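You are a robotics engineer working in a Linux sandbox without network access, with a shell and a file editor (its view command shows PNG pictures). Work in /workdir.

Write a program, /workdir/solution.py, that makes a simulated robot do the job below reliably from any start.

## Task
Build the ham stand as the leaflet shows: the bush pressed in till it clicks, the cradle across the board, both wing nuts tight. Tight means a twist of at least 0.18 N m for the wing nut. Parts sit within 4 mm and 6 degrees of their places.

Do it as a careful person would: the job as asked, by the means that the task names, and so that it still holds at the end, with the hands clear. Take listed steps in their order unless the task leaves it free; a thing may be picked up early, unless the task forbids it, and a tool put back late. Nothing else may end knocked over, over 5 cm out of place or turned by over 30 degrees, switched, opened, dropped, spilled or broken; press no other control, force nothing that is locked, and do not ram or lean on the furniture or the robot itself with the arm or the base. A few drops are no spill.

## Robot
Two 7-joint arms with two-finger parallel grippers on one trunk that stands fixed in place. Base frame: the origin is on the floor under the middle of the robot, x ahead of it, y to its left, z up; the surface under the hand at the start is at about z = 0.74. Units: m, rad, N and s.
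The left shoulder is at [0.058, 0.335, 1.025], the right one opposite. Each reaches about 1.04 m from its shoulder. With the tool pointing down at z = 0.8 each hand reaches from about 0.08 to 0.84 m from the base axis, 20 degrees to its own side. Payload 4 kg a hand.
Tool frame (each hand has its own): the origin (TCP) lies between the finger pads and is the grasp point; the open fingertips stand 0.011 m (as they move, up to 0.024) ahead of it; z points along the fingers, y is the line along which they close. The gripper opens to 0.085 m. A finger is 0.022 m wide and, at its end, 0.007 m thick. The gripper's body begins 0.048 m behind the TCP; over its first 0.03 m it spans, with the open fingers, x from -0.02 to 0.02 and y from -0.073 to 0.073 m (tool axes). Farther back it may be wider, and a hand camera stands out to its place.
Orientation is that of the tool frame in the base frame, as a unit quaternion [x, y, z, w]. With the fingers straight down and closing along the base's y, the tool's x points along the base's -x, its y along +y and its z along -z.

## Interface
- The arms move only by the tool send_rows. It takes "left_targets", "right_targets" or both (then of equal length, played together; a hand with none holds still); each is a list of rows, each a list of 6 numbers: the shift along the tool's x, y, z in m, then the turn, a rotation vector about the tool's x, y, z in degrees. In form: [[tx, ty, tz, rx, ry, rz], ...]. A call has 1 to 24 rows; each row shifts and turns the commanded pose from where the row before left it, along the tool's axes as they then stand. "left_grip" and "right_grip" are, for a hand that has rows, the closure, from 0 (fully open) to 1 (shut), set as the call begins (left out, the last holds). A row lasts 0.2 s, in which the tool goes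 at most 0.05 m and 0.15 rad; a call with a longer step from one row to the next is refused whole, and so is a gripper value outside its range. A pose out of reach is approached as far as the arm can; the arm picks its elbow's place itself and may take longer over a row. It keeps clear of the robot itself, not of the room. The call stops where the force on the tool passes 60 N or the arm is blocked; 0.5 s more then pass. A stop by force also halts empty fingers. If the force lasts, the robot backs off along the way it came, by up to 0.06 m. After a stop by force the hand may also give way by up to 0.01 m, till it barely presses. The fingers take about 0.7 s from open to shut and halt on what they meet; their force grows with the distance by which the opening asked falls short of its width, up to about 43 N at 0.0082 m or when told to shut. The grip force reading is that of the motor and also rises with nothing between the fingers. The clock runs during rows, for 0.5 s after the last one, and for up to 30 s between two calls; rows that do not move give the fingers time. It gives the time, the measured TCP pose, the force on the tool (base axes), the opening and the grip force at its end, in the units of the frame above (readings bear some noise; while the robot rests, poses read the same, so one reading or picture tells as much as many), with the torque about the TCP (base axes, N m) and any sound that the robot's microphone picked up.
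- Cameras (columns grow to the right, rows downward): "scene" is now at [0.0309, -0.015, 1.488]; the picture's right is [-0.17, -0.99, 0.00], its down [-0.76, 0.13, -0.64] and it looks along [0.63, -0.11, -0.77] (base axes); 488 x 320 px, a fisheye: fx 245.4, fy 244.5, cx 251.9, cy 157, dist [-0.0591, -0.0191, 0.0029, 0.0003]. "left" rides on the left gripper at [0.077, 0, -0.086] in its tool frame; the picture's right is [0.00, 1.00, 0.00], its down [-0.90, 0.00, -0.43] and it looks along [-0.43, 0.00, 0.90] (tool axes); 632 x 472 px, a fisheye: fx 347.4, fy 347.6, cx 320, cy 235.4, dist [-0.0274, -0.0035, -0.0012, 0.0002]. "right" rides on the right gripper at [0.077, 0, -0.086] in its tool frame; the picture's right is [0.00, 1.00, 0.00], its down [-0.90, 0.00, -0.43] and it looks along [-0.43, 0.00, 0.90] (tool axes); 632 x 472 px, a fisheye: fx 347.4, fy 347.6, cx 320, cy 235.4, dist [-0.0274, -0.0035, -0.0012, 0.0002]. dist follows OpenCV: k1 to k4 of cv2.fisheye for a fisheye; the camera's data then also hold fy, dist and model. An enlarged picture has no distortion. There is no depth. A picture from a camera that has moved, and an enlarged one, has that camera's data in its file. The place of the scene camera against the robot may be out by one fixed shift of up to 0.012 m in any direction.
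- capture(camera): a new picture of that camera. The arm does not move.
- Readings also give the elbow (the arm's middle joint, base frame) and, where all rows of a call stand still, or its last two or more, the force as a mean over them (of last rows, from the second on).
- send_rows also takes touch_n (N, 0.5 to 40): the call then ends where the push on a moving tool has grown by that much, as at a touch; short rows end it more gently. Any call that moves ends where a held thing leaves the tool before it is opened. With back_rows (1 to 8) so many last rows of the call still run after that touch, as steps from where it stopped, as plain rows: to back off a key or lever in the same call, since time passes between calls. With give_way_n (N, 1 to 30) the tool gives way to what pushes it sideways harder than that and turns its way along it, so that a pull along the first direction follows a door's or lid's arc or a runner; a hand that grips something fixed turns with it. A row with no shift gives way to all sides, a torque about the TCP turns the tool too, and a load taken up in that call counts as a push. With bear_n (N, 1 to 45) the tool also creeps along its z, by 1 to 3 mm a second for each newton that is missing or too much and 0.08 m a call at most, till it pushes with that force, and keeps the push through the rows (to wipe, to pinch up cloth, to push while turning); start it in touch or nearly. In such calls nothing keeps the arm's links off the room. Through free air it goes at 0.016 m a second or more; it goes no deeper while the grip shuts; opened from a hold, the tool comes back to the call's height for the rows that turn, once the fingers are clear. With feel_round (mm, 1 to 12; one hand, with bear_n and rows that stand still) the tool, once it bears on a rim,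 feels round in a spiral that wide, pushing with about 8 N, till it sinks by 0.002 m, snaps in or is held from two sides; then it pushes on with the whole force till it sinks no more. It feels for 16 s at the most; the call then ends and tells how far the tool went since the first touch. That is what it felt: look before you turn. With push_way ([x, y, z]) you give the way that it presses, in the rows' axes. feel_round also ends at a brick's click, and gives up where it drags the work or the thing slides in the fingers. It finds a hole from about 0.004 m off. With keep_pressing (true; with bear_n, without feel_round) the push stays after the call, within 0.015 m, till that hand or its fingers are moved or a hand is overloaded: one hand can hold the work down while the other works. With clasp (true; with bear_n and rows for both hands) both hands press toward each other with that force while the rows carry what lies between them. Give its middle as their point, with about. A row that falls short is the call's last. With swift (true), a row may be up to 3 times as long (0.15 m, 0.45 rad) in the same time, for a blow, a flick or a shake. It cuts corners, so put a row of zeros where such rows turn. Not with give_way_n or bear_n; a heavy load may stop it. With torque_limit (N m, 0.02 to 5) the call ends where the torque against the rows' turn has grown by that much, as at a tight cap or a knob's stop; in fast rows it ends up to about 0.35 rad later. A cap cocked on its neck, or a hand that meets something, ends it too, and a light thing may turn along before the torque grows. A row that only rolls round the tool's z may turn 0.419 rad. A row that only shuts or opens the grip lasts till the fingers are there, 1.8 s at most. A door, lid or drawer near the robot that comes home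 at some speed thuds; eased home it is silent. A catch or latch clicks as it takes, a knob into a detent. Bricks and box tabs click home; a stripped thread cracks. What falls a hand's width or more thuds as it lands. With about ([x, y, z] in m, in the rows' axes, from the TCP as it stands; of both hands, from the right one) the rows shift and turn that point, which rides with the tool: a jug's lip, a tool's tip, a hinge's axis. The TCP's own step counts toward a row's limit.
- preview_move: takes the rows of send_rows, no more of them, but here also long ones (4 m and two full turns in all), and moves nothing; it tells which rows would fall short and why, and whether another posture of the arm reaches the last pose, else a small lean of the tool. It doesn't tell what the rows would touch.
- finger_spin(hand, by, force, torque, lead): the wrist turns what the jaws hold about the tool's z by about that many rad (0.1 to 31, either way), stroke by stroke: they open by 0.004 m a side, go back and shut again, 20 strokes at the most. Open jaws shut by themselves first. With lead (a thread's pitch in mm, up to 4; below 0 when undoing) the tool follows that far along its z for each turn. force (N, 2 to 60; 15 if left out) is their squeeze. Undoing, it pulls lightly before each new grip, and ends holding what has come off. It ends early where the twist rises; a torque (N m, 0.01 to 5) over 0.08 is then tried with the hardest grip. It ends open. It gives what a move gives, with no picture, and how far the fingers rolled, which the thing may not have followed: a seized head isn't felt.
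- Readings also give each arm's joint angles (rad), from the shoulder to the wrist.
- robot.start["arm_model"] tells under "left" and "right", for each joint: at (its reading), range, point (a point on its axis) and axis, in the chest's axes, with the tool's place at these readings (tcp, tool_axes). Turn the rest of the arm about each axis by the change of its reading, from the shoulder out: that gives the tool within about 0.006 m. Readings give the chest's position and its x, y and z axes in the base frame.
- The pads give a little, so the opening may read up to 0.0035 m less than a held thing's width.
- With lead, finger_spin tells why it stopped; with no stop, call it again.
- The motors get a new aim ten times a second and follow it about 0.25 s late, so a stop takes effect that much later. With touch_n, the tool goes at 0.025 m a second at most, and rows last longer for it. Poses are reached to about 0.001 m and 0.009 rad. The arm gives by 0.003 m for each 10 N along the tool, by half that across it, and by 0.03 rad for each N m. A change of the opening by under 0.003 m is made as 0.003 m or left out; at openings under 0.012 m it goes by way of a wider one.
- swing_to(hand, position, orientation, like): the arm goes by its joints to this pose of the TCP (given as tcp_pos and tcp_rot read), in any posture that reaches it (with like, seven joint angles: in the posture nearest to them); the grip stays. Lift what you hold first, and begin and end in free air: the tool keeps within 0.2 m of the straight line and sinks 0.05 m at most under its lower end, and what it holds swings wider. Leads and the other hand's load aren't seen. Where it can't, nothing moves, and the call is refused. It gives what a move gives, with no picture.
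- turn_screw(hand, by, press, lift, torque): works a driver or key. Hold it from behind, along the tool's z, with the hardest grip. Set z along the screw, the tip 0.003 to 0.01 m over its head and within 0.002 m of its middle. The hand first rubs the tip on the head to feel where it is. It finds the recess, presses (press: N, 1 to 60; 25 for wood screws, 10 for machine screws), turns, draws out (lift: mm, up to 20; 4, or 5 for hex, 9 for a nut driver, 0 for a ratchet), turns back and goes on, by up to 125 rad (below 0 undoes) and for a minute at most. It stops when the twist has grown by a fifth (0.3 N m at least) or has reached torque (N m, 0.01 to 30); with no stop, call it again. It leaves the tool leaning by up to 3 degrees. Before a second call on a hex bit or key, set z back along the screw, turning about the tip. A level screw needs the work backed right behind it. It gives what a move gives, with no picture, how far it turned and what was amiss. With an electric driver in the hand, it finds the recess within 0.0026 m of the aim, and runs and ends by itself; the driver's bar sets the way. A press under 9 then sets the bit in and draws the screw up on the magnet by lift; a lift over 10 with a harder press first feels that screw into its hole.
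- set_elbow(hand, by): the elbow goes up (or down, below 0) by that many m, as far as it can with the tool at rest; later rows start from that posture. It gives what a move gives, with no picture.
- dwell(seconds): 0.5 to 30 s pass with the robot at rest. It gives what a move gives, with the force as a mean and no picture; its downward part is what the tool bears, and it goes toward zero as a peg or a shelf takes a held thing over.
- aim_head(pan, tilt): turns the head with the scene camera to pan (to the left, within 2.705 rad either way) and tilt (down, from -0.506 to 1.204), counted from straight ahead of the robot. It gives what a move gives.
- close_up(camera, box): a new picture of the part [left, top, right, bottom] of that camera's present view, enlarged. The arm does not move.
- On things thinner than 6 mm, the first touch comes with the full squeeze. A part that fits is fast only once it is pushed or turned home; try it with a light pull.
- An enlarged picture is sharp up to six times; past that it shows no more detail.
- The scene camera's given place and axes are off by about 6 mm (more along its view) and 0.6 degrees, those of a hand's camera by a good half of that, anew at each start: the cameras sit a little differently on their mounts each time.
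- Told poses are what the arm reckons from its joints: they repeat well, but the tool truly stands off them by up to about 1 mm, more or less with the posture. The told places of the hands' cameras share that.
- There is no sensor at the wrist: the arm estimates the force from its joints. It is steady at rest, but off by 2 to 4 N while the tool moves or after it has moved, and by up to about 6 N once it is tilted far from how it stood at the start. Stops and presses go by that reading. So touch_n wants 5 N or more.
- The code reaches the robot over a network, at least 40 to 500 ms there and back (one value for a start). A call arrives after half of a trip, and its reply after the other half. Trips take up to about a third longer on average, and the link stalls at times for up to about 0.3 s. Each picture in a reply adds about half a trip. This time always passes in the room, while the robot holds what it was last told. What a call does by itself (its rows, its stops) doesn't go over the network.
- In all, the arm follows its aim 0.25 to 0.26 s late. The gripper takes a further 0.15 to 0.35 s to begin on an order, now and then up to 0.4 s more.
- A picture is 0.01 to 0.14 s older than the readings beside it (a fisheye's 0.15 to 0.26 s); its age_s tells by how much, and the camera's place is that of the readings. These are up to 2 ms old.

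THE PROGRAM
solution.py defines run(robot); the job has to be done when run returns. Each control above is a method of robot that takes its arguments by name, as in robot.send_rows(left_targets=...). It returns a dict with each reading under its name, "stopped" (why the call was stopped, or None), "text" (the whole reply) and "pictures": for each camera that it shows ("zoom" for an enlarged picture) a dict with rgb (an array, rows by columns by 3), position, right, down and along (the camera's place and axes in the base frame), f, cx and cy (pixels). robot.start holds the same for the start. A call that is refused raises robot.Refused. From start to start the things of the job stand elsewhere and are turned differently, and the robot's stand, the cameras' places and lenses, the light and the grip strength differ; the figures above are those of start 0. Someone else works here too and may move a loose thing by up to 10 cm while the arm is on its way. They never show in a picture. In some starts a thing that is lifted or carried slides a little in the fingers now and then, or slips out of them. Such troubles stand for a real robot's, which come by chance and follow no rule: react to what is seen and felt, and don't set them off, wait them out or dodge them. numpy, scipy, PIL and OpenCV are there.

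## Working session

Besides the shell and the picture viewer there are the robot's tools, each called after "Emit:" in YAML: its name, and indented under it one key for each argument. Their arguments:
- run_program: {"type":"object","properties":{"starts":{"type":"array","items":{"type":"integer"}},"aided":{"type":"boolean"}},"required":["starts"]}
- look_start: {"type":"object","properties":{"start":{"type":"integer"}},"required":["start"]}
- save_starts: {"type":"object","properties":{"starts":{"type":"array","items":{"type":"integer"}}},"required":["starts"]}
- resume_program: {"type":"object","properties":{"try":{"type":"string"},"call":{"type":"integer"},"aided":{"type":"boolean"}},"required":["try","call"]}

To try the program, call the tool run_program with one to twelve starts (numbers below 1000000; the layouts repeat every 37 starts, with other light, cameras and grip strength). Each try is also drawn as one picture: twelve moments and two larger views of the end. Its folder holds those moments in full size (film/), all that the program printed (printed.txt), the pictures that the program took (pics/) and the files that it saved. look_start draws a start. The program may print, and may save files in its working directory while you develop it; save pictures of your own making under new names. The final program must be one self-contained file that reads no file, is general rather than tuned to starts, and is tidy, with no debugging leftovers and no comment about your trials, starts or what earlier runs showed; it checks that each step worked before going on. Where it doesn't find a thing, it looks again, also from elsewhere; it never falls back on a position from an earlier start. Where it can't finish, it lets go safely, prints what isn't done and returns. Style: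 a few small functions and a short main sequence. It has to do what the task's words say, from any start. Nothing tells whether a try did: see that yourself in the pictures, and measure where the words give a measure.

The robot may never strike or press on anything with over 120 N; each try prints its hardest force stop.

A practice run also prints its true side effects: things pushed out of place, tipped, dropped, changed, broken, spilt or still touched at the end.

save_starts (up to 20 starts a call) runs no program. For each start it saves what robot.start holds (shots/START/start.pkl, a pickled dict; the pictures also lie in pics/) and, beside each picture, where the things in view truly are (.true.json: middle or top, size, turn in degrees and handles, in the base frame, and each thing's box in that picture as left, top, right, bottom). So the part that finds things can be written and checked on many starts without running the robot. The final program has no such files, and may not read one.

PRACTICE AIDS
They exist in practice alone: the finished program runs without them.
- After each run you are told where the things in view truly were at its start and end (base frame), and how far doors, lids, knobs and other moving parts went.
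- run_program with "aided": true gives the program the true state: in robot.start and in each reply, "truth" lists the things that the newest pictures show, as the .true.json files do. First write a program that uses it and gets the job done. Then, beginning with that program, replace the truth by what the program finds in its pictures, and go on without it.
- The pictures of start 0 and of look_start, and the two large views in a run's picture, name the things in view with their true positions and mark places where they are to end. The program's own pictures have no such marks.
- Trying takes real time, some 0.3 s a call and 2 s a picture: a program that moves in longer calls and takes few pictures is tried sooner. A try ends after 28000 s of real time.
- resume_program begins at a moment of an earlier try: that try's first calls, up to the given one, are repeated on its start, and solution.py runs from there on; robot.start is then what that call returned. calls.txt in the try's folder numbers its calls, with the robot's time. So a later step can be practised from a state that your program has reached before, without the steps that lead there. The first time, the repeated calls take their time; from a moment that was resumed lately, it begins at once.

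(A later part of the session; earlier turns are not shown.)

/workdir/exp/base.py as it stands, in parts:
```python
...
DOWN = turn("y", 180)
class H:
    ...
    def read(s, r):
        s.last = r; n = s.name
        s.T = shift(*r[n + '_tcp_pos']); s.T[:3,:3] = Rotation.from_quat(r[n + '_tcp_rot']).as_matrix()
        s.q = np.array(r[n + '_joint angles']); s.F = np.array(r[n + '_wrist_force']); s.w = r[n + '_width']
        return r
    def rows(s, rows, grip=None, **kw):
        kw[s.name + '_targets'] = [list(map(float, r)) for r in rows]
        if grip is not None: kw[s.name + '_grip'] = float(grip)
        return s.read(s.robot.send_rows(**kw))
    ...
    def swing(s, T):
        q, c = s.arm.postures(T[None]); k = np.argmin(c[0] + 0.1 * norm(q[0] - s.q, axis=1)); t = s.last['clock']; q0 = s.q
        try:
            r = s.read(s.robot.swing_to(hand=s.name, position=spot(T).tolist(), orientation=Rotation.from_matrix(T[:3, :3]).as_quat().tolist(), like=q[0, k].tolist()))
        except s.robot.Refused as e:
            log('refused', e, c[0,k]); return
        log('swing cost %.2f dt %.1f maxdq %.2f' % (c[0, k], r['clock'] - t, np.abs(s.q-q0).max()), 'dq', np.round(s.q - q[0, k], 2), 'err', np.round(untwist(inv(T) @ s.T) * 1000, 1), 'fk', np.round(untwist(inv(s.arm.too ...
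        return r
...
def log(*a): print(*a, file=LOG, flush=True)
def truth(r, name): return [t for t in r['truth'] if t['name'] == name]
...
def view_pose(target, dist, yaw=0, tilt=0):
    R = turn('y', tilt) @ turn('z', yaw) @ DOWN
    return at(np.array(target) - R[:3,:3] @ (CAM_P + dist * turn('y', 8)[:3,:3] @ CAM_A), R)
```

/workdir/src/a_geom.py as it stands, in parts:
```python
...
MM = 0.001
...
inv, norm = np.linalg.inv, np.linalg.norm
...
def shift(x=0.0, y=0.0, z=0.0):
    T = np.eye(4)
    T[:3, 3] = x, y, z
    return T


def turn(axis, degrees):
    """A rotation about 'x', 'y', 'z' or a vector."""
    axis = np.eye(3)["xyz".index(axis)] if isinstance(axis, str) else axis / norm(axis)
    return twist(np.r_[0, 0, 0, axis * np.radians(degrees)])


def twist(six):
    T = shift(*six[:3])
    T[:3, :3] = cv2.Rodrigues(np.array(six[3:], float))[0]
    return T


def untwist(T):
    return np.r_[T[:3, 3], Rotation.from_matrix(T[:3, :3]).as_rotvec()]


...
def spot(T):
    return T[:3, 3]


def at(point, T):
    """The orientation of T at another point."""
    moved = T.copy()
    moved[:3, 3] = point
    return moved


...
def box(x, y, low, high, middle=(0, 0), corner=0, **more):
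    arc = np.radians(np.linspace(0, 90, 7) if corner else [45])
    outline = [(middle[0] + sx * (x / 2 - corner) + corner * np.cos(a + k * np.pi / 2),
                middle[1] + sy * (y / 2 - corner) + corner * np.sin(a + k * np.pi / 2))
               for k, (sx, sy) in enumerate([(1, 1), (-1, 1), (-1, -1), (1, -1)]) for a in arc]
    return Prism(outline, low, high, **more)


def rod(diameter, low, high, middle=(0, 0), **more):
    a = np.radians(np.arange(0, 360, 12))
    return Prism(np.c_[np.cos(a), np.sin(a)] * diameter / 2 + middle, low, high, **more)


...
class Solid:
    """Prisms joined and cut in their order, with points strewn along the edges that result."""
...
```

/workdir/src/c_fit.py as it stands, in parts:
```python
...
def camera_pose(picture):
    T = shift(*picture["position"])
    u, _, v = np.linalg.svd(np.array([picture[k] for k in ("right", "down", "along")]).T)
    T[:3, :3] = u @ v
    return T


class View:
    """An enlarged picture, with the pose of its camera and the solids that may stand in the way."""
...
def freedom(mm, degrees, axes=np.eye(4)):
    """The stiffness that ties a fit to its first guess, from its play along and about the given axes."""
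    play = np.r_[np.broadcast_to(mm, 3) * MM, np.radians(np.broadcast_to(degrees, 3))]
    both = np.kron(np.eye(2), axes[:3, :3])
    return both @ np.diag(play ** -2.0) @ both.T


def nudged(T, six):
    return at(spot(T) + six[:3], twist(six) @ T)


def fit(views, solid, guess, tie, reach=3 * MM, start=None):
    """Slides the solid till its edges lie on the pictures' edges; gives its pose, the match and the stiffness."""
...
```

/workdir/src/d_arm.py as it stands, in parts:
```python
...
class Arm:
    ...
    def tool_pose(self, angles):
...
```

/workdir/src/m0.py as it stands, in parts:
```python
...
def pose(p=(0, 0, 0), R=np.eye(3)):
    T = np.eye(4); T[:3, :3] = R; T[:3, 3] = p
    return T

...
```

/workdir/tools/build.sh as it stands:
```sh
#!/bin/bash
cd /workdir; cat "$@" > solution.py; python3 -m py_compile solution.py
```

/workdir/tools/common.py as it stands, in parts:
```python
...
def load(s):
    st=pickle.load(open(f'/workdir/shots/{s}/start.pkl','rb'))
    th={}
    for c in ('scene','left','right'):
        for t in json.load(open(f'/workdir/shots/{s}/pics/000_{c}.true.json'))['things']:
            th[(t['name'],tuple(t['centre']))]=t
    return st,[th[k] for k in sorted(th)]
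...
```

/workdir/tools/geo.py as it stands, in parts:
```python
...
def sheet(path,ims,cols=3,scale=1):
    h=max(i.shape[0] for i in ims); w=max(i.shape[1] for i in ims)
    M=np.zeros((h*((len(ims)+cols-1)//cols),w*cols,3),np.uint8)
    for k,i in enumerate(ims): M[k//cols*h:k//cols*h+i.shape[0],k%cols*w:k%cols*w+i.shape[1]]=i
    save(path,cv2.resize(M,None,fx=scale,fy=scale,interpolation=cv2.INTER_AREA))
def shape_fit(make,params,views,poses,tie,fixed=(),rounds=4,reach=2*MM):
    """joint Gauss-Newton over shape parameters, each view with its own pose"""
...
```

```bash
cd /workdir; cat > /tmp/a.py <<'EOF'
exec(open('/workdir/tools/geo.py').read())
import pickle
shots=pickle.load(open('runs/005_start4/shots.pkl','rb'))
E=0.01
def board(mx=42,my=135,ml=37.6,mw=17.6,md=18,rl=89.6,rw=59.6,rd=7,ry=10,hy=-125,hd=17.6,hh=16,H=27,W=150,Ln=380):
    return Solid([box(W,Ln,-H,0),box(rw,rl,-rd,E,(0,ry),cut=True),rod(hd,-hh,E,(0,hy),cut=True)]+[box(mw,ml,-md,E,(s*mx,my),cut=True) for s in (1,-1)],3)
B=board(); G=shift(.625,.07,.767)
def skew(v): return np.cross(np.eye(3),v)
def calibrate(views,G):
    C=np.eye(4); T=G; fits=[None]*len(views)
    for it in range(3):
        A=np.zeros((12,12)); b=np.zeros(12)
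        A[:6,:6]=freedom(3,.3); b[:6]=-A[:6,:6]@untwist(C)
        A[6:,6:]=freedom([20,20,.3],[.02,.02,5]); b[6:]=-A[6:,6:]@np.r_[spot(T)-spot(G),untwist(T@inv(G))[3:]]
        res=[]
        for k,v in enumerate(views):
            v.pose=v.told@C
            P,m,S=fit([v],B,T,freedom(4 if it==0 else 2,.5),reach=(6,2,1)[it]*MM)
            R=v.pose[:3,:3]; J=np.block([[R,-skew(spot(T)-spot(v.pose))@R],[np.zeros((3,3)),R]])
            W=inv(inv(S+freedom(100,30))+J@inv(freedom(.4,.07))@J.T)
            d=np.r_[spot(P)-spot(T),untwist(P@inv(T))[3:]]
            Hh=np.c_[-J,np.eye(6)]; A+=Hh.T@W@Hh; b+=Hh.T@W@d; res.append(np.r_[m,d[:3]*1000,np.degrees(d[3:])])
        x=np.linalg.solve(A,b); C=C@twist(x[:6]); T=nudged(T,x[6:])
    print(np.round(res,2)); sd=np.sqrt(np.diag(inv(A)))
    print('C',np.round(untwist(C)*1000,2),'sd',np.round(sd[:6]*1000,2),'T',np.round(untwist(T)*1000,2),np.round(sd[6:]*1000,2))
    return C,T
np.set_printoptions(suppress=True,linewidth=200)
ims=[];cal={}
for h in ('right','left'):
    v=[View(s['pic']) for s in shots if s['tag']=='cal' and s['hand']==h]
    cal[h]=calibrate(v,G)
    print('told cam in tool',[np.round(untwist(inv(s['T'])@camera_pose(s['pic']))*1000,1) for s in shots if s['tag']=='cal' and s['hand']==h][:3])
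    for w in v: w.pose=w.told@cal[h][0]
    shape_fit(board,dict(mx=42,my=135,ml=37.6,mw=17.6,md=18,rl=89.6,rw=59.6,rd=7,ry=10,hy=-125,hd=17.6,hh=16,H=27,W=150),v,[cal[h][1]]*len(v),freedom(.4,.07),reach=1*MM) if h=='left' or 1 else 0
pickle.dump(cal,open('/tmp/cal.pkl','wb'))
sheet('view/a.png',[s['pic']['rgb'] for s in shots if s['tag']=='hand']+[s['pic']['rgb'] for s in shots if s['tag']=='finger'][6:12:2]+[shots[13]['pic']['rgb']],3,.9)
EOF
time python3 /tmp/a.py | grep -v '   match'
```

```text
[[ 0.85 -0.46  0.02  0.02 -0.17  0.01  0.04]
 [ 0.92  0.19  0.58  0.24 -0.11 -0.49  0.03]
 [ 0.92  0.34 -0.03  0.86  0.09 -0.25 -0.08]
 [ 0.87  0.45 -0.53  0.27  0.16  0.1  -0.01]
 [ 0.91  0.15 -0.39 -0.4   0.73  0.11  0.07]
 [ 0.75 -0.2  -0.2  -0.5   0.6  -0.01  0.04]
 [ 0.91  0.35  0.79 -0.57 -0.54  0.18  0.05]
 [ 0.84 -0.26  0.08 -0.12 -0.27 -0.78 -0.05]]
C [ -1.87  -1.14   1.09   5.94   6.07 -10.04] sd [0.28 0.26 0.31 0.76 1.2  2.79] T [624.94  70.59 766.96   0.29  -0.4    9.6 ] [0.38 0.19 0.29 0.33 0.33 2.94]
told cam in tool [array([  77.3,   -0. ,  -86.7, -348.9, -348.2, 1543. ]), array([  76.9,   -0.8,  -86.5, -350.4, -348.8, 1541.6]), array([  77.5,    0.5,  -86.4, -349.7, -350.2, 1543.3])]
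{'mx': '40.82±0.58', 'my': '133.83±1.01', 'ml': '38.43±1.77', 'mw': '20.08±1.10', 'md': '17.31±1.94', 'rl': '90.20±0.09', 'rw': '59.89±0.05', 'rd': '6.67±0.12', 'ry': '10.06±0.11', 'hy': '-125.22±0.05', 'hd': '17.42±0.06', 'hh': '19.34±0.23', 'H': '26.62±0.74', 'W': '149.74±0.09'}
[[ 0.84 -0.53  0.02 -0.46  0.43 -0.06 -0.15]
 [ 0.86 -0.07 -0.26 -0.04  0.33 -0.39  0.03]
 [ 0.83 -0.09  0.29  0.27  0.01 -0.33  0.09]
 [ 0.78  0.76  0.05  0.36  0.03  0.   -0.05]
 [ 0.83  0.54  0.61 -0.03 -0.8  -0.35 -0.04]
 [ 0.79  0.09  0.83 -0.69 -0.57  0.06  0.03]
 [ 0.82  0.43 -0.32 -0.98  0.67  0.14 -0.03]
 [ 0.85 -0.74 -0.86  0.48  0.03 -0.83 -0.13]]
C [ 3.05  0.45  2.76  1.78 -7.38  2.9 ] sd [0.29 0.27 0.31 0.81 1.28 2.87] T [622.98  69.35 766.98  -0.02  -0.42 -13.35] [0.39 0.18 0.29 0.33 0.33 3.05]
told cam in tool [array([  75.9,   -0. ,  -86.7, -348.5, -347.6, 1542.5]), array([  76.7,   -0.9,  -86.3, -348.7, -349.4, 1540.6]), array([  76.7,    0.5,  -86.4, -347.5, -347.5, 1541.9])]
{'mx': '42.02±0.03', 'my': '135.03±0.05', 'ml': '37.22±0.07', 'mw': '17.20±0.05', 'md': '17.28±0.16', 'rl': '90.12±0.09', 'rw': '59.97±0.06', 'rd': '6.48±0.12', 'ry': '10.06±0.10', 'hy': '-124.68±0.54', 'hd': '15.73±0.70', 'hh': '15.54±0.89', 'H': '28.82±1.04', 'W': '149.52±0.09'}
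real	0m6.958s
user	0m10.516s
sys	0m0.212s
```

View /workdir/view/a.png

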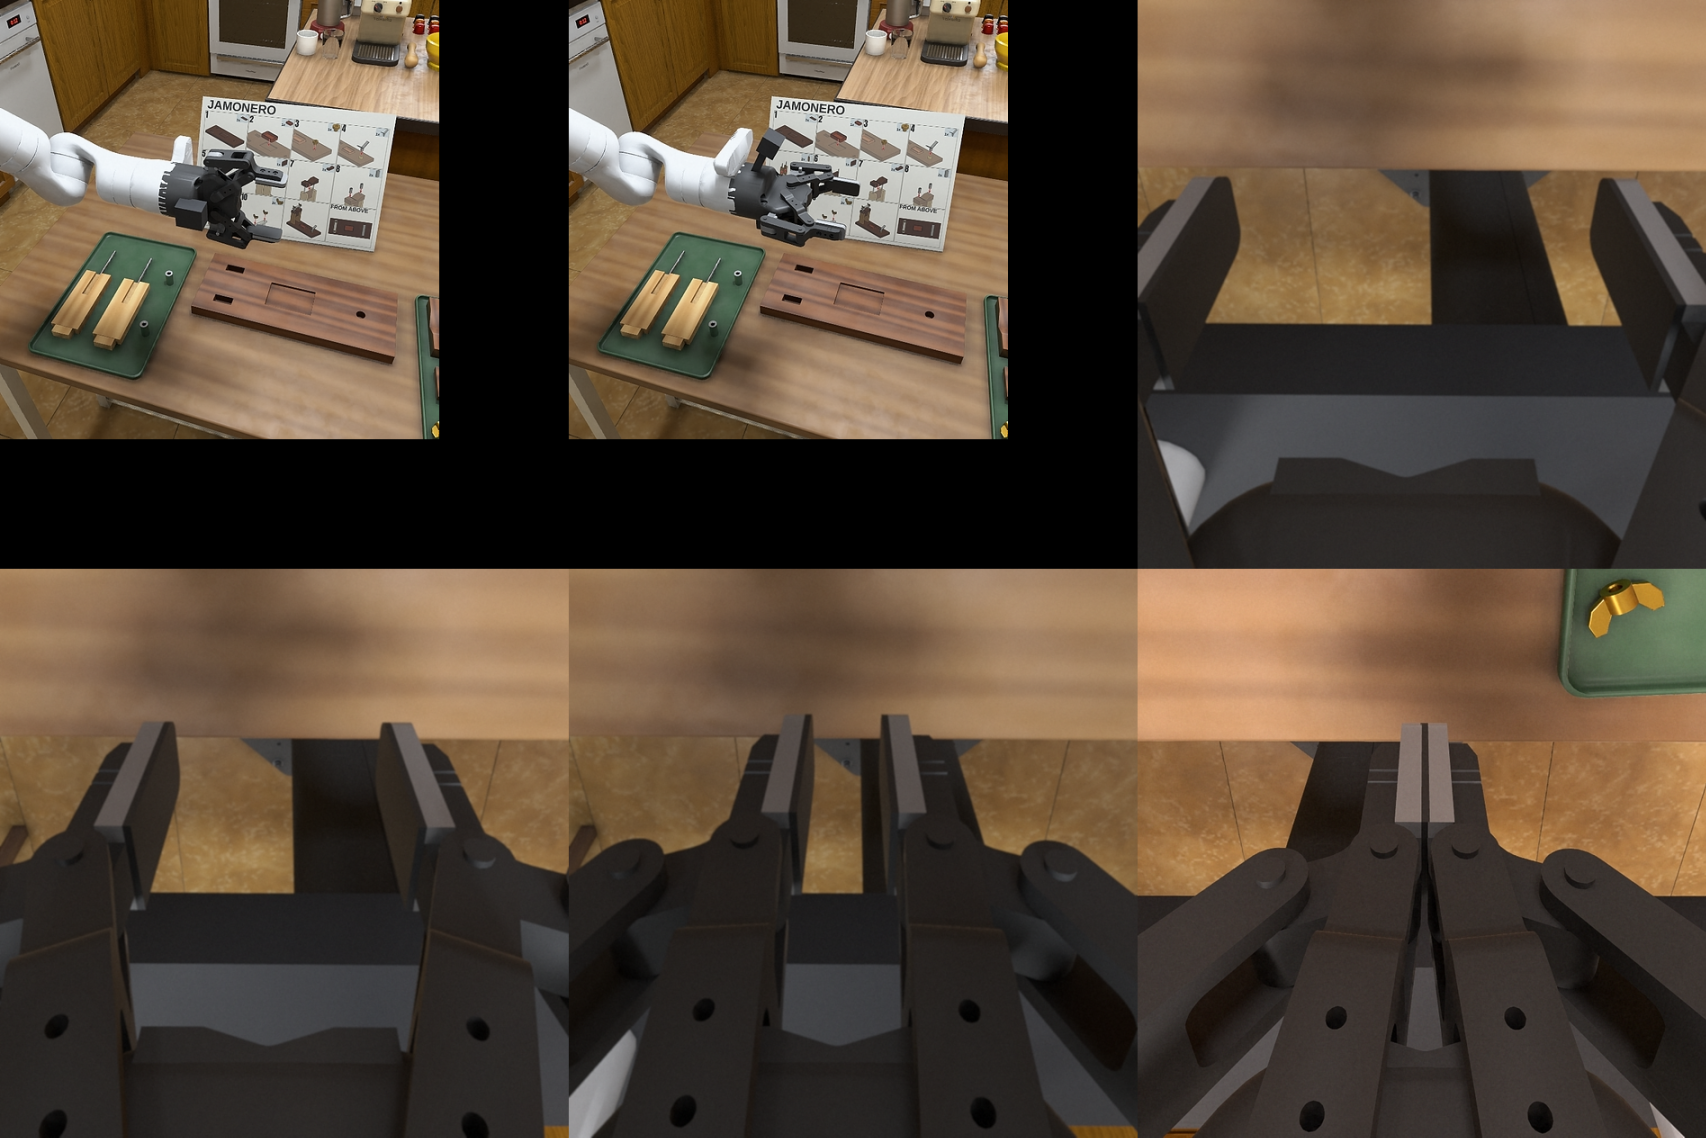

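```bash
cd /workdir
cat > /tmp/b.py <<'EOF'
src=open('/tmp/a.py').read().split("np.set_printoptions")[0].replace("freedom([20,20,.3],[.02,.02,5])","freedom([20,20,.3],[.02,.02,.02])")
exec(src)
np.set_printoptions(suppress=True,linewidth=200)
CAM=np.eye(4); a=np.arcsin(0.4314); CAM[:3,:3]=np.array([[0,1,0],[-np.cos(a),0,-np.sin(a)],[-np.sin(a),0,np.cos(a)]]).T; CAM[:3,3]=.077,0,-.086
print(np.round([untwist(inv(CAM)@inv(s['T'])@camera_pose(s['pic']))*1000 for s in shots if s['tag']=='finger'],1))
ims=[]
for h in ('right','left'):
    v=[View(s['pic']) for s in shots if s['tag']=='cal' and s['hand']==h]
    C,T=calibrate(v,G)
    for s in shots:
        if s['tag']=='finger' and s['hand']==h:
            w=View(s['pic']); w.pose=CAM@C; W=s['w']*1000
            def fingers(tip,inner,outer,ln,yc):
                return Solid([box(22,outer-inner,tip-ln,tip,(0,yc+k*(W/2+(inner+outer)/2))) for k in (1,-1)],1)
            print(h,W,end=' ')
            o=shape_fit(fingers,dict(tip=24.4-57+np.sqrt(57**2-(W/2-6)**2),inner=1,outer=6.5,ln=37.5,yc=0),[w],[np.eye(4)],freedom(.01,.01),reach=1*MM)
            if W>80 or W<1 or 50<W<55: ims+=o
sheet('view/a.png',ims,3,1)
EOF
time python3 /tmp/b.py | grep -v '   match\|^ \[ 0\.[6-9]\|^\[\[ 0\.[6-9]'
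```

```text
[[-0.1  0.3 -0.5  1.4  0.2  1.1]
 [-0.1  0.3 -0.4  1.6  0.2  1.1]
 [-0.1  0.3 -0.4  1.6  0.2  1.1]
 [-0.   0.3 -0.4  1.6  0.2  1.1]
 [-0.   0.3 -0.4  1.6  0.2  1.1]
 [-0.1  0.3 -0.4  1.6  0.2  1.1]
 [-0.2  0.9  0.2  0.8  0.7 -1.3]
 [-0.2  0.9  0.3  0.8  0.7 -1.3]
 [-0.3  0.9  0.3  0.8  0.6 -1.4]
 [-0.2  0.9  0.3  0.8  0.6 -1.4]
 [-0.2  0.9  0.3  0.8  0.7 -1.3]
 [-0.2  0.9  0.3  0.8  0.7 -1.3]]
C [-1.43 -1.21  1.12  5.81  3.24 -1.2 ] sd [0.24 0.26 0.31 0.75 0.8  0.6 ] T [625.99  70.48 766.96   0.6   -0.41   0.13] [0.2  0.18 0.29 0.32 0.33 0.35]
right 85.3 {'tip': '12.61±0.20', 'inner': '0.86±0.05', 'outer': '5.97±0.06', 'ln': '39.47±0.21', 'yc': '-0.46±0.04'}
right 68.0 {'tip': '18.38±0.32', 'inner': '0.69±0.05', 'outer': '6.17±0.06', 'ln': '39.05±0.32', 'yc': '-0.24±0.04'}
right 51.2 {'tip': '23.31±0.44', 'inner': '0.66±0.05', 'outer': '6.29±0.06', 'ln': '40.65±0.44', 'yc': '-0.25±0.04'}
right 34.0 {'tip': '26.45±0.63', 'inner': '0.65±0.04', 'outer': '6.48±0.06', 'ln': '41.44±0.63', 'yc': '-0.15±0.04'}
right 17.3 {'tip': '26.88±1.03', 'inner': '0.58±0.04', 'outer': '6.42±0.06', 'ln': '40.86±1.03', 'yc': '-0.04±0.03'}
right 0.0 {'tip': '22.57±1.19', 'inner': '0.82±0.03', 'outer': '5.60±0.05', 'ln': '36.87±1.19', 'yc': '-0.47±0.03'}
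C [ 2.39  0.47  2.8   2.04 -3.12 -9.3 ] sd [0.25 0.27 0.31 0.81 0.82 0.6 ] T [624.45  69.44 766.98  -0.33  -0.4   -0.16] [0.2  0.18 0.29 0.32 0.33 0.35]
left 85.3 {'tip': '11.26±0.21', 'inner': '0.47±0.05', 'outer': '6.33±0.07', 'ln': '37.71±0.22', 'yc': '0.39±0.04'}
left 68.5 {'tip': '19.32±0.32', 'inner': '0.97±0.05', 'outer': '6.19±0.06', 'ln': '40.69±0.32', 'yc': '0.53±0.04'}
left 51.2 {'tip': '24.63±0.46', 'inner': '1.20±0.05', 'outer': '6.43±0.06', 'ln': '42.08±0.46', 'yc': '0.52±0.04'}
left 34.5 {'tip': '28.60±0.62', 'inner': '0.97±0.05', 'outer': '6.38±0.06', 'ln': '43.69±0.62', 'yc': '0.39±0.04'}
left 17.3 {'tip': '27.18±1.01', 'inner': '0.65±0.04', 'outer': '6.63±0.07', 'ln': '41.24±1.01', 'yc': '0.01±0.04'}
left 0.0 {'tip': '20.94±1.29', 'inner': '0.84±0.04', 'outer': '5.65±0.05', 'ln': '35.33±1.29', 'yc': '0.47±0.03'}
real	0m3.998s
user	0m4.026s
sys	0m0.196s
```

View /workdir/view/a.png

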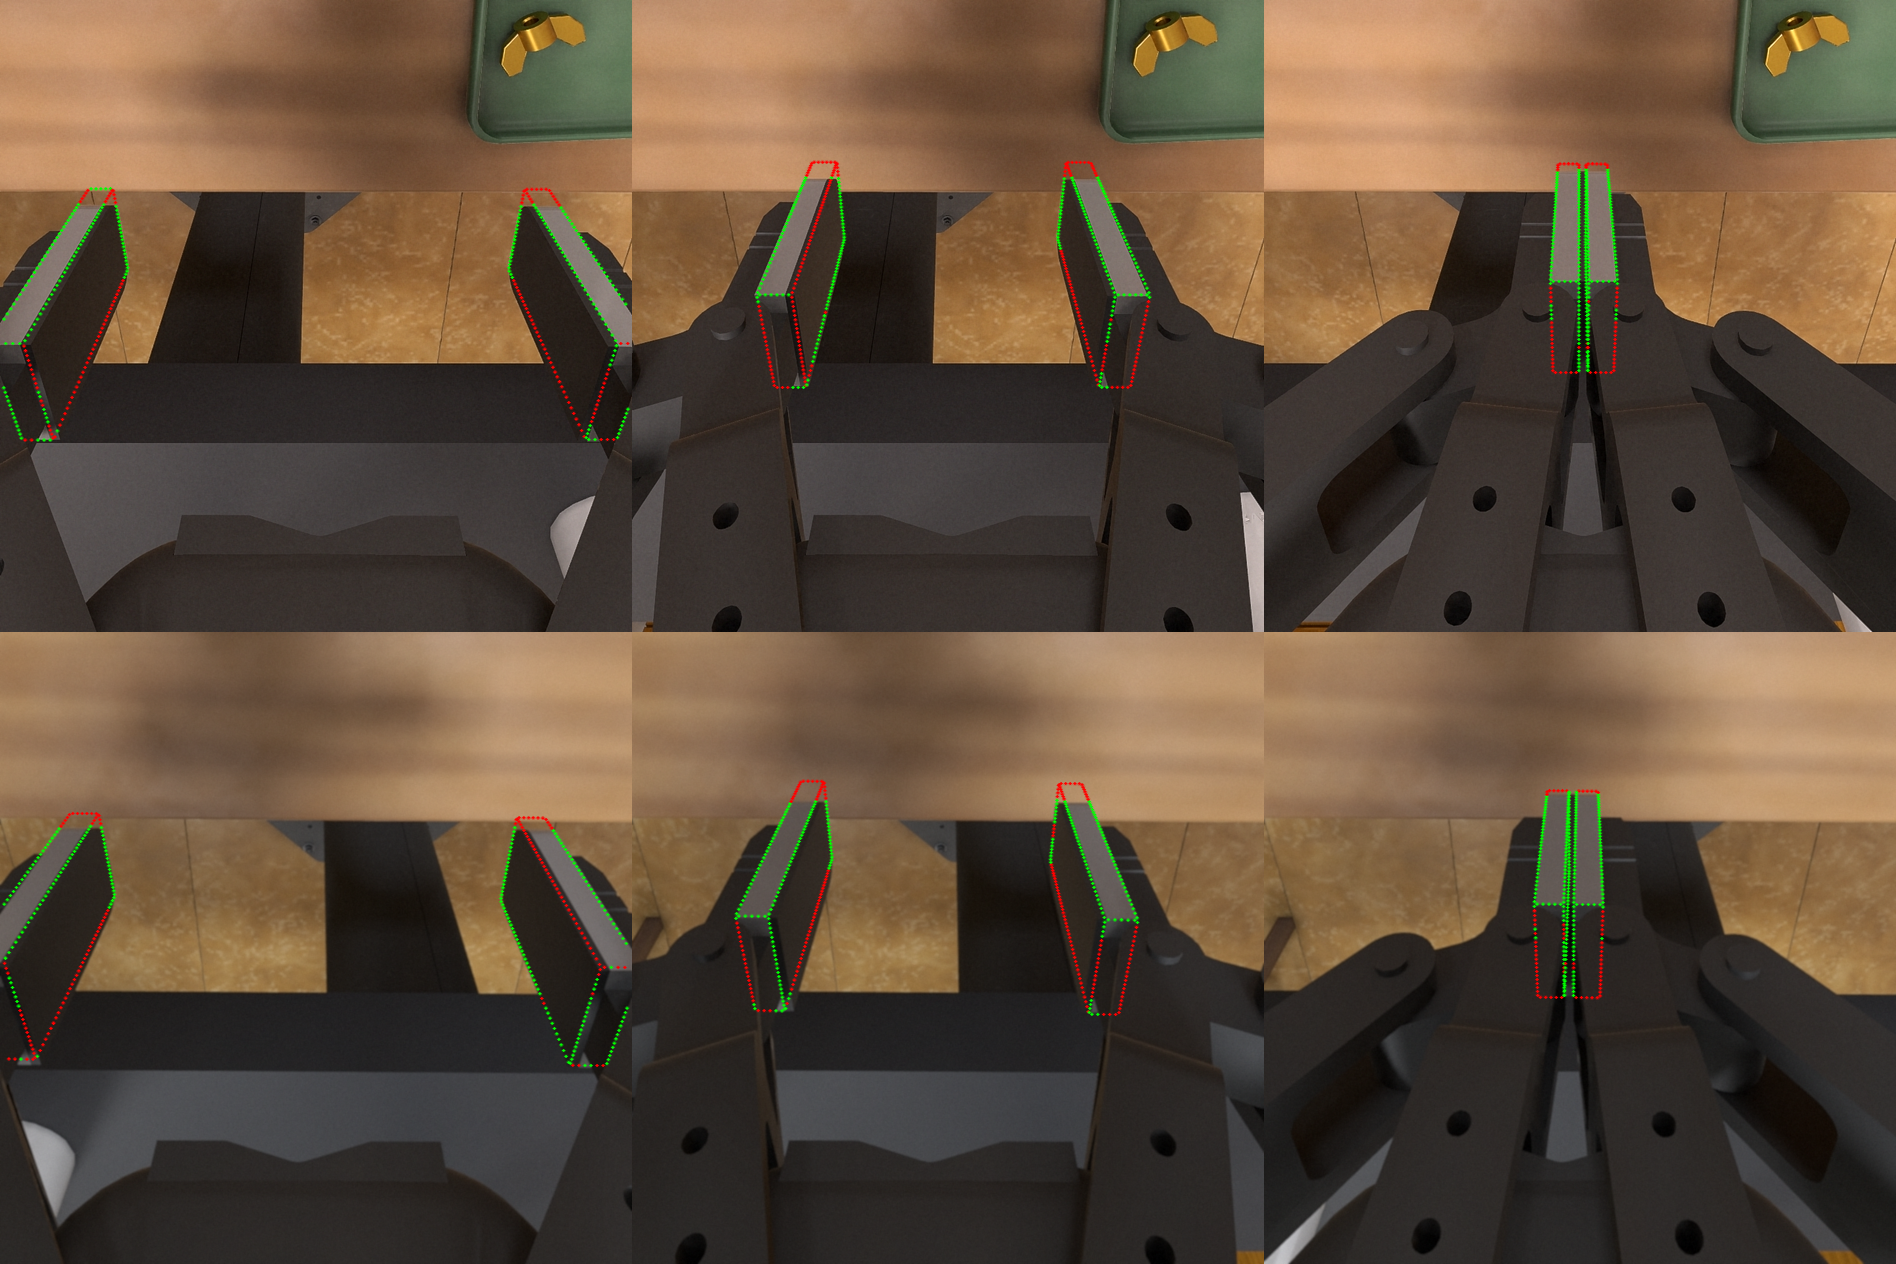

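```bash
cd /workdir; cat > exp/e3.py <<'EOF'
def run(robot):
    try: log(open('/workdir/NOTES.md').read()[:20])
    except Exception as e: log('no read', e)
    L, R = H(robot,'left'), H(robot,'right')
    b = np.array(truth(robot.start,'ham stand board')[0]['centre']); b[2]=0.767
    shots=[]
    def snap(h, box, tag, **k):
        p=robot.close_up(camera=h.name, box=box)['pictures']['zoom']
        shots.append(dict(tag=tag,hand=h.name,pic=p,T=h.T.copy(),w=h.w,q=h.q.copy(),fk=h.arm.tool_pose(h.q[None])[0],b=b,**k))
    L.swing(at([0.45,0.4,1.05],turn('z',170)@DOWN))
    for h,ty,s in ((R,-0.11,1),(L,0.11,-1)):
        for yaw,tilt,d in ((180,-20,.2),(120*s,-10,.3),(50*s,-10,.22),(-60*s,-10,.22),(-130*s,-15,.3)):
            h.swing(view_pose(b+[0,ty,0],d,yaw*(1 if yaw!=180 else 1),tilt))
            snap(h,[170,35,470,335],'cal')
        for g in (0.1,.4,.75):
            h.rows([[0]*6],grip=g)
            snap(h,[170,200,470,440],'finger')
        h.rows([[0]*6],grip=0)
        if h is R:
            h.swing(at([0.45,-0.4,1.05],turn('z',180)@DOWN))
    h=L
    h.swing(view_pose(b+[0,0.11,0],0.2,-170,-10)); cmd=np.zeros(3); snap(h,[170,35,470,335],'small',cmd=cmd.copy())
    for d in ((.5,0,0),(.5,0,0),(-.5,0,0),(0,.5,0),(0,-1,0),(0,0,1),(0,0,-20),(0,0,20),(10,0,0),(-10,0,0),(0,10,0),(0,-10,0)):
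        h.rows([[d[0]*MM,d[1]*MM,d[2]*MM,0,0,0]]); cmd+=d; snap(h,[170,35,470,335],'small',cmd=cmd.copy())
    h.read(robot.dwell(seconds=1)); snap(h,[170,35,470,335],'small',cmd=cmd.copy())
    pickle.dump(shots,open('shots.pkl','wb'))
EOF
tools/build.sh src/a_geom.py src/c_fit.py src/d_arm.py exp/base.py exp/e3.py
```

```text
(no output)
```

Emit:
run_program:
  starts: [2,12,7]
  aided: true

```text
start 2: the program ran to its end; ended at 105 s after 64 calls; force stops 0; side effects: none; picture: runs/006_start2/film.png
truly, at the start (base frame, m): ham stand board middle [0.575, -0.03, 0.753], turned -90.0 degrees; upright middle [0.518, 0.37, 0.752], turned -94.0 degrees; spacer sleeve middle [0.443, 0.227, 0.759], turned -94.0 degrees; upright middle [0.512, 0.284, 0.752], turned -94.0 degrees; spacer sleeve middle [0.572, 0.218, 0.759], turned -94.0 degrees; brace panel middle [0.49, -0.315, 0.758], turned 128.0 degrees; hoof saddle middle [0.61, -0.299, 0.757], turned -90.0 degrees; clamp bar middle [0.61, -0.367, 0.756], turned -90.0 degrees; hip cradle middle [0.675, -0.445, 0.782], turned -77.0 degrees; drip dish middle [0.49, -0.423, 0.754], turned 0.0 degrees; wing nut middle [0.43, -0.301, 0.751], turned -115.0 degrees; wing nut middle [0.407, -0.367, 0.754], turned -90.0 degrees; swivel bush middle [0.407, -0.435, 0.755], turned -90.0 degrees; green spares tray middle [0.525, -0.365, 0.751], turned -90.0 degrees; green parts tray middle [0.518, 0.306, 0.746], turned -94.0 degrees; ham stand leaflet middle [0.861, 0.01, 0.873], turned -106.0 degrees
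truly, at the end (base frame, m): ham stand board middle [0.575, -0.03, 0.753], turned -90.0 degrees; upright middle [0.518, 0.37, 0.752], turned -94.0 degrees; spacer sleeve middle [0.443, 0.227, 0.759], turned -94.0 degrees; upright middle [0.512, 0.284, 0.752], turned -94.0 degrees; spacer sleeve middle [0.572, 0.218, 0.759], turned -94.0 degrees; brace panel middle [0.49, -0.315, 0.758], turned 128.0 degrees; hoof saddle middle [0.61, -0.299, 0.757], turned -90.0 degrees; clamp bar middle [0.61, -0.367, 0.756], turned -90.0 degrees; hip cradle middle [0.675, -0.445, 0.782], turned -77.0 degrees; drip dish middle [0.49, -0.423, 0.754], turned 0.0 degrees; wing nut middle [0.43, -0.301, 0.751], turned -115.0 degrees; wing nut middle [0.407, -0.367, 0.754], turned -90.0 degrees; swivel bush middle [0.407, -0.435, 0.755], turned -90.0 degrees; green parts tray middle [0.518, 0.306, 0.746], turned -94.0 degrees; green spares tray middle [0.525, -0.365, 0.751], turned -90.0 degrees; ham stand leaflet middle [0.861, 0.01, 0.873], turned -106.0 degrees

start 12: the program ran to its end; ended at 105 s after 64 calls; force stops 0; side effects: none; picture: runs/006_start12/film.png
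truly, at the start (base frame, m): ham stand board middle [0.675, 0.02, 0.753], turned -90.0 degrees; upright middle [0.616, 0.429, 0.752], turned -88.0 degrees; spacer sleeve middle [0.556, 0.279, 0.759], turned -88.0 degrees; upright middle [0.619, 0.343, 0.752], turned -88.0 degrees; spacer sleeve middle [0.686, 0.283, 0.759], turned -88.0 degrees; brace panel middle [0.59, -0.265, 0.758], turned 25.0 degrees; hoof saddle middle [0.71, -0.249, 0.757], turned -90.0 degrees; clamp bar middle [0.71, -0.317, 0.756], turned -90.0 degrees; hip cradle middle [0.797, -0.382, 0.778], turned -64.0 degrees; drip dish middle [0.59, -0.373, 0.754], turned 0.0 degrees; wing nut middle [0.489, -0.225, 0.751], turned 8.0 degrees; wing nut middle [0.494, -0.336, 0.751], turned 35.0 degrees; swivel bush middle [0.482, -0.415, 0.755], turned 153.0 degrees; green spares tray middle [0.625, -0.315, 0.751], turned -90.0 degrees
truly, at the end (base frame, m): ham stand board middle [0.675, 0.02, 0.753], turned -90.0 degrees; upright middle [0.616, 0.429, 0.752], turned -88.0 degrees; spacer sleeve middle [0.556, 0.279, 0.759], turned -88.0 degrees; upright middle [0.619, 0.343, 0.752], turned -88.0 degrees; spacer sleeve middle [0.686, 0.283, 0.759], turned -88.0 degrees; brace panel middle [0.59, -0.265, 0.758], turned 25.0 degrees; hoof saddle middle [0.71, -0.249, 0.757], turned -90.0 degrees; clamp bar middle [0.71, -0.317, 0.756], turned -90.0 degrees; hip cradle middle [0.797, -0.382, 0.778], turned -64.0 degrees; drip dish middle [0.59, -0.373, 0.754], turned 0.0 degrees; wing nut middle [0.489, -0.225, 0.751], turned 8.0 degrees; wing nut middle [0.494, -0.336, 0.751], turned 35.0 degrees; swivel bush middle [0.482, -0.415, 0.755], turned 153.0 degrees; green parts tray middle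 [0.623, 0.365, 0.746], turned -88.0 degrees; ham stand leaflet middle [0.971, 0.062, 0.873], turned -104.0 degrees; green spares tray middle [0.625, -0.315, 0.751], turned -90.0 degrees

start 7: the program ran to its end; ended at 106 s after 64 calls; force stops 0; side effects: none; picture: runs/006_start7/film.png
truly, at the start (base frame, m): ham stand board middle [0.675, 0.02, 0.753], turned -90.0 degrees; upright middle [0.627, 0.424, 0.752], turned -98.0 degrees; spacer sleeve middle [0.542, 0.286, 0.759], turned -98.0 degrees; upright middle [0.615, 0.339, 0.752], turned -98.0 degrees; spacer sleeve middle [0.671, 0.269, 0.759], turned -98.0 degrees; brace panel middle [0.59, -0.274, 0.758], turned 153.0 degrees; hoof saddle middle [0.709, -0.25, 0.757], turned -86.0 degrees; clamp bar middle [0.713, -0.318, 0.756], turned -86.0 degrees; hip cradle middle [0.742, -0.375, 0.782], turned -105.0 degrees; drip dish middle [0.622, -0.389, 0.754], turned -173.0 degrees; wing nut middle [0.528, -0.267, 0.751], turned 97.0 degrees; wing nut middle [0.484, -0.35, 0.751], turned 33.0 degrees; swivel bush middle [0.476, -0.302, 0.755], turned -58.0 degrees; green spares tray middle [0.628, -0.321, 0.751], turned -86.0 degrees
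truly, at the end (base frame, m): ham stand board middle [0.675, 0.02, 0.753], turned -90.0 degrees; upright middle [0.627, 0.424, 0.752], turned -98.0 degrees; spacer sleeve middle [0.542, 0.286, 0.759], turned -98.0 degrees; upright middle [0.615, 0.339, 0.752], turned -98.0 degrees; spacer sleeve middle [0.671, 0.269, 0.759], turned -98.0 degrees; brace panel middle [0.59, -0.274, 0.758], turned 153.0 degrees; hoof saddle middle [0.709, -0.25, 0.757], turned -86.0 degrees; clamp bar middle [0.713, -0.318, 0.756], turned -86.0 degrees; hip cradle middle [0.742, -0.375, 0.782], turned -105.0 degrees; drip dish middle [0.622, -0.389, 0.754], turned -173.0 degrees; wing nut middle [0.528, -0.267, 0.751], turned 97.0 degrees; wing nut middle [0.484, -0.35, 0.751], turned 33.0 degrees; swivel bush middle [0.476, -0.302, 0.755], turned -58.0 degrees; green parts tray middle [0.623, 0.36, 0.746], turned -98.0 degrees; green spares tray middle [0.628, -0.321, 0.751], turned -86.0 degrees; ham stand leaflet middle [0.996, -0.006, 0.873], turned -90.0 degrees
```

```bash
cd /workdir; ls runs; head -1 runs/*_start7/log.txt
```

```text
002_start0
003_start1
004_start3
005_start4
006_start12
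006_start2
006_start7
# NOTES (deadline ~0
```

```bash
cd /workdir; cat > /tmp/c.py <<'EOF'
src=open('/tmp/a.py').read().split("np.set_printoptions")[0].replace("freedom([20,20,.3],[.02,.02,5])","freedom([20,20,.3],[.02,.02,.02])").replace("    print(np.round(res,2));","    print('   rms',np.round(np.std(res,0),2));").replace("ml=37.6,mw=17.6,md=18,rl=89.6,rw=59.6,rd=7","ml=37.3,mw=17.3,md=17.3,rl=90,rw=60,rd=6.5").replace("hd=17.6,hh=16","hd=17.4,hh=19")
exec(src)
np.set_printoptions(suppress=True,linewidth=200)
CAM=np.eye(4); a=np.arcsin(0.4314); CAM[:3,:3]=np.array([[0,1,0],[-np.cos(a),0,-np.sin(a)],[-np.sin(a),0,np.cos(a)]]).T; CAM[:3,3]=.077,0,-.086
out={}
for run in ('006_start2','006_start12','006_start7'):
    shots=pickle.load(open(f'runs/{run}/shots.pkl','rb')); G=shift(*shots[0]['b'])
    print(run,'cam vs tcp mean',np.round(np.mean([untwist(inv(CAM)@inv(s['T'])@camera_pose(s['pic']))*1000 for s in shots],0),2),'sd',np.round(np.std([untwist(inv(CAM)@inv(s['T'])@camera_pose(s['pic']))*1000 for s in shots],0),2))
    for h in ('right','left'):
        v=[View(s['pic']) for s in shots if s['tag']=='cal' and s['hand']==h]
        C,T=calibrate(v,G); out[run,h]=C
    sm=[s for s in shots if s['tag']=='small']; T0=sm[0]['T']; rows=[]
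    for s in sm:
        v=View(s['pic'],C); P,m,_=fit([v],B,T,freedom(2,.05),reach=1.5*MM)
        vis=T@inv(P)@v.pose@inv(CAM@C)
        rows.append(np.r_[s['cmd'],np.concatenate([spot(inv(T0)@X)*1000 for X in (vis,camera_pose(s['pic'])@inv(CAM),s['T'],s['fk'])])])
    rows=np.array(rows); 
    for k in range(1,5): rows[:,3*k:3*k+3]-=rows[:,:3]
    if run=='006_start2': print('cmd | vis | cam | tcp | fk (minus cmd)'); print(np.round(rows,1))
    print('sd vs vis',[np.round(np.std(rows[:,3*k:3*k+3]-rows[:,3:6],0),2) for k in (2,3,4)],'cmd',np.round(np.std(rows[:,3:6],0),2))
pickle.dump(out,open('/tmp/cal.pkl','wb'))
EOF
time python3 /tmp/c.py
```

```text
006_start2 cam vs tcp mean [ 0.27  0.06 -0.16  2.18  0.81 -1.12] sd [0.39 0.26 0.17 0.92 0.77 0.9 ]
   rms [0.07 0.38 0.42 0.46 0.27 0.27 0.09]
C [-1.57 -1.03 -4.19 -0.15  4.53 -0.02] sd [0.28 0.31 0.34 0.97 0.94 0.71] T [574.66 -29.73 766.93  -0.19  -0.3   -0.07] [0.24 0.22 0.3  0.33 0.34 0.35]
   rms [0.04 0.55 0.35 0.69 0.26 0.26 0.07]
C [ 2.35  1.81 -1.67  6.12 -5.14 -0.17] sd [0.28 0.31 0.34 0.99 0.96 0.71] T [575.22 -31.82 766.93   0.01  -0.33   0.03] [0.24 0.22 0.3  0.33 0.34 0.35]
cmd | vis | cam | tcp | fk (minus cmd)
[[  0.    0.    0.    0.6   0.6   0.5   0.3   0.9   0.    0.    0.    0.    0.8   0.2  -0.3]
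 [  0.5   0.    0.    0.2   0.7   0.2  -0.1   0.9  -0.2  -0.6   0.1  -0.3   0.3   0.2  -0.3]
 [  1.    0.    0.   -0.4   0.6   0.3  -0.6   0.9  -0.2  -1.1   0.1  -0.2  -0.2   0.2  -0.3]
 [  0.5   0.    0.    0.1   0.7   0.2  -0.1   0.9  -0.2  -0.6   0.1  -0.2   0.3   0.2  -0.3]
 [  0.5   0.5   0.    0.1   0.2   0.3  -0.1   0.4  -0.2  -0.6  -0.4  -0.2   0.3  -0.3  -0.3]
 [  0.5  -0.5   0.    0.1   1.2   0.3  -0.1   1.4  -0.2  -0.6   0.6  -0.2   0.3   0.7  -0.3]
 [  0.5  -0.5   1.    0.3   0.    0.3  -0.1   0.1  -0.   -0.1  -0.4  -0.    0.3  -0.5  -0.5]
 [  0.5  -0.5 -19.   -0.6   0.3   0.2  -0.1   0.5   0.1  -0.7  -0.2   0.1  -1.2  -0.1   0.2]
 [  0.5  -0.5   1.    0.3   0.2   0.7   0.1   0.8   0.3  -0.3  -0.3   0.3  -0.3   0.4   0.4]
 [ 10.5  -0.5   1.   -0.    0.4   0.2  -0.1   0.2  -0.1  -0.6  -0.    0.1  -0.8  -0.6   0.4]
 [  0.5  -0.5   1.    0.    0.4   0.2  -0.3   0.4  -0.2  -0.5   0.1  -0.3  -1.3   0.8  -0.2]
 [  0.5   9.5   1.    0.3   0.2   0.4   0.3   0.8   0.   -0.   -0.3   0.    0.1  -0.5  -0.1]
 [  0.5  -0.5   1.   -0.1   1.2   0.4  -0.4   1.    0.3  -0.5   0.8  -0.1   0.2   0.5  -0.2]
 [  0.5  -0.5   1.    0.1   0.9   0.7  -0.3   1.1   0.3  -0.4   0.5   0.2  -1.1   0.9   0.7]]
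sd vs vis [array([0.22, 0.23, 0.13]), array([0.19, 0.1 , 0.12]), array([0.53, 0.37, 0.29])] cmd [0.29 0.36 0.16]
006_start12 cam vs tcp mean [-0.14  0.12 -0.21  0.76 -0.66 -1.12] sd [0.36 0.29 0.26 1.14 1.37 0.93]
   rms [0.06 0.41 0.27 0.56 0.34 0.27 0.07]
C [-5.15  1.02 -1.53  7.57  3.49  4.15] sd [0.27 0.31 0.34 0.96 0.9  0.7 ] T [673.94  20.29 766.94  -0.31  -0.19  -0.08] [0.24 0.22 0.3  0.32 0.34 0.35]
   rms [0.04 0.42 0.35 0.61 0.24 0.23 0.05]
C [-1.46  0.91 -1.06  6.2  -3.36 -1.33] sd [0.28 0.3  0.34 0.96 0.94 0.71] T [674.9   20.47 766.98   0.57  -0.23   0.15] [0.24 0.22 0.3  0.33 0.33 0.35]
sd vs vis [array([0.21, 0.27, 0.22]), array([0.17, 0.16, 0.12]), array([0.47, 0.4 , 0.51])] cmd [0.44 0.24 0.23]
006_start7 cam vs tcp mean [ 0.01 -0.05 -0.21  2.24  0.32 -0.29] sd [0.34 0.39 0.23 1.1  0.96 1.03]
   rms [0.08 0.4  0.41 0.52 0.28 0.23 0.1 ]
C [-1.23  1.55  1.68  1.24  0.88  0.05] sd [0.28 0.31 0.34 0.99 0.94 0.72] T [675.3   20.01 767.    -0.25  -0.59  -0.08] [0.24 0.22 0.3  0.33 0.34 0.35]
   rms [0.03 0.53 0.32 0.49 0.19 0.25 0.07]
C [-0.32  3.49  5.29 10.   -0.95  0.68] sd [0.27 0.3  0.34 0.97 0.94 0.71] T [675.27  19.23 766.99   0.12  -0.32   0.05] [0.24 0.22 0.3  0.33 0.34 0.35]
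sd vs vis [array([0.33, 0.19, 0.17]), array([0.15, 0.18, 0.18]), array([0.34, 0.37, 0.42])] cmd [0.42 0.41 0.26]
real	0m3.407s
user	0m3.524s
sys	0m0.160s
```

```bash
cd /workdir
cat > /tmp/d.py <<'EOF'
exec(open('/workdir/tools/geo.py').read())
import pickle
np.set_printoptions(suppress=True,linewidth=200)
CAM=np.eye(4); a=np.arcsin(0.4314); CAM[:3,:3]=np.array([[0,1,0],[-np.cos(a),0,-np.sin(a)],[-np.sin(a),0,np.cos(a)]]).T; CAM[:3,3]=.077,0,-.086
cal=pickle.load(open('/tmp/cal.pkl','rb'))
data=[]
for (run,h),C in cal.items():
    sh=[s for s in pickle.load(open(f'runs/{run}/shots.pkl','rb')) if s['tag']=='finger' and s['hand']==h]
    data.append((C,sh))
def plate(W,front,rear,inner,outer,x):
    return Solid([box(.4,outer-inner,rear,front,(x-.2,k*(W/2+(inner+outer)/2))) for k in (1,-1)],1)
ims=[]
for k in range(3):
    vs=[];Ws=[sh[k]['w']*1000 for C,sh in data]; W=np.mean(Ws); print(np.round(Ws,1))
    for C,sh in data:
        v=View(sh[k]['pic']); v.pose=CAM@C; vs.append(v)
    tip=23.6-57+np.sqrt(57**2-(W/2-6)**2); print(tip)
    ims+=shape_fit(lambda **p:plate(W,**p),dict(front=tip-2.5,rear=tip-37.5,inner=1.1,outer=6.4,x=11),vs,[np.eye(4)]*6,freedom(.35,.06),reach=1.5*MM,rounds=6,fixed=('x',))[:2]
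sheet('view/a.png',[i[150:450] for i in ims],2,1)
EOF
python3 /tmp/d.py
```

```text
[77.2 76.3 77.3 76.2 77.2 76.5]
13.501811591403964
{'front': '8.61±0.27', 'rear': '-24.75±0.20', 'inner': '1.18±0.09', 'outer': '6.08±0.10'}
   match 0.99 d [ 0.6 -0.5 -0.2] [-0.02  0.01  0.02]
   match 0.99 d [-0.5  0.5  0.4] [ 0.05  0.01 -0.04]
   match 0.99 d [ 0.2 -0.2 -0.8] [ 0.    0.02 -0.  ]
   match 0.99 d [-0.4  0.4 -0.1] [ 0.02  0.01 -0.02]
   match 0.99 d [ 0.3 -0.1  0.8] [-0.02 -0.01  0.03]
   match 0.99 d [-0.4  0.4 -0.1] [ 0.03  0.02 -0.03]
[51.2 51.2 51.1 51.1 51.3 51.3]
20.124200134144928
{'front': '15.27±0.28', 'rear': '-18.20±0.21', 'inner': '1.35±0.06', 'outer': '6.28±0.07'}
   match 1.00 d [ 0.2 -0.5  0.3] [-0.01  0.    0.01]
   match 1.00 d [-0.1  0.5 -0.1] [ 0.03  0.01 -0.02]
   match 1.00 d [-0.2 -0.2 -0.4] [-0.01  0.01  0.01]
   match 1.00 d [ 0.1  0.4 -0.6] [ 0.02  0.01 -0.01]
   match 1.00 d [-0.  -0.1  1.3] [-0.01 -0.01  0.01]
   match 0.99 d [-0.   0.3 -0.5] [ 0.03  0.01 -0.02]
[21.3 21.3 21.1 21.1 21.1 21.1]
23.415429731328757
{'front': '18.61±0.29', 'rear': '-14.87±0.21', 'inner': '1.52±0.03', 'outer': '6.49±0.04'}
   match 0.98 d [ 0.2 -0.5  0.3] [-0.01 -0.    0.  ]
   match 1.00 d [-0.1  0.4 -0.1] [ 0.02  0.   -0.01]
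   match 1.00 d [-0.2 -0.1 -0.4] [-0.01  0.    0.  ]
   match 1.00 d [ 0.1  0.4 -0.5] [ 0.01  0.01 -0.  ]
   match 0.99 d [ 0.  -0.1  1.2] [-0.01 -0.01  0.  ]
   match 0.99 d [-0.   0.3 -0.5] [ 0.02  0.01 -0.  ]
```

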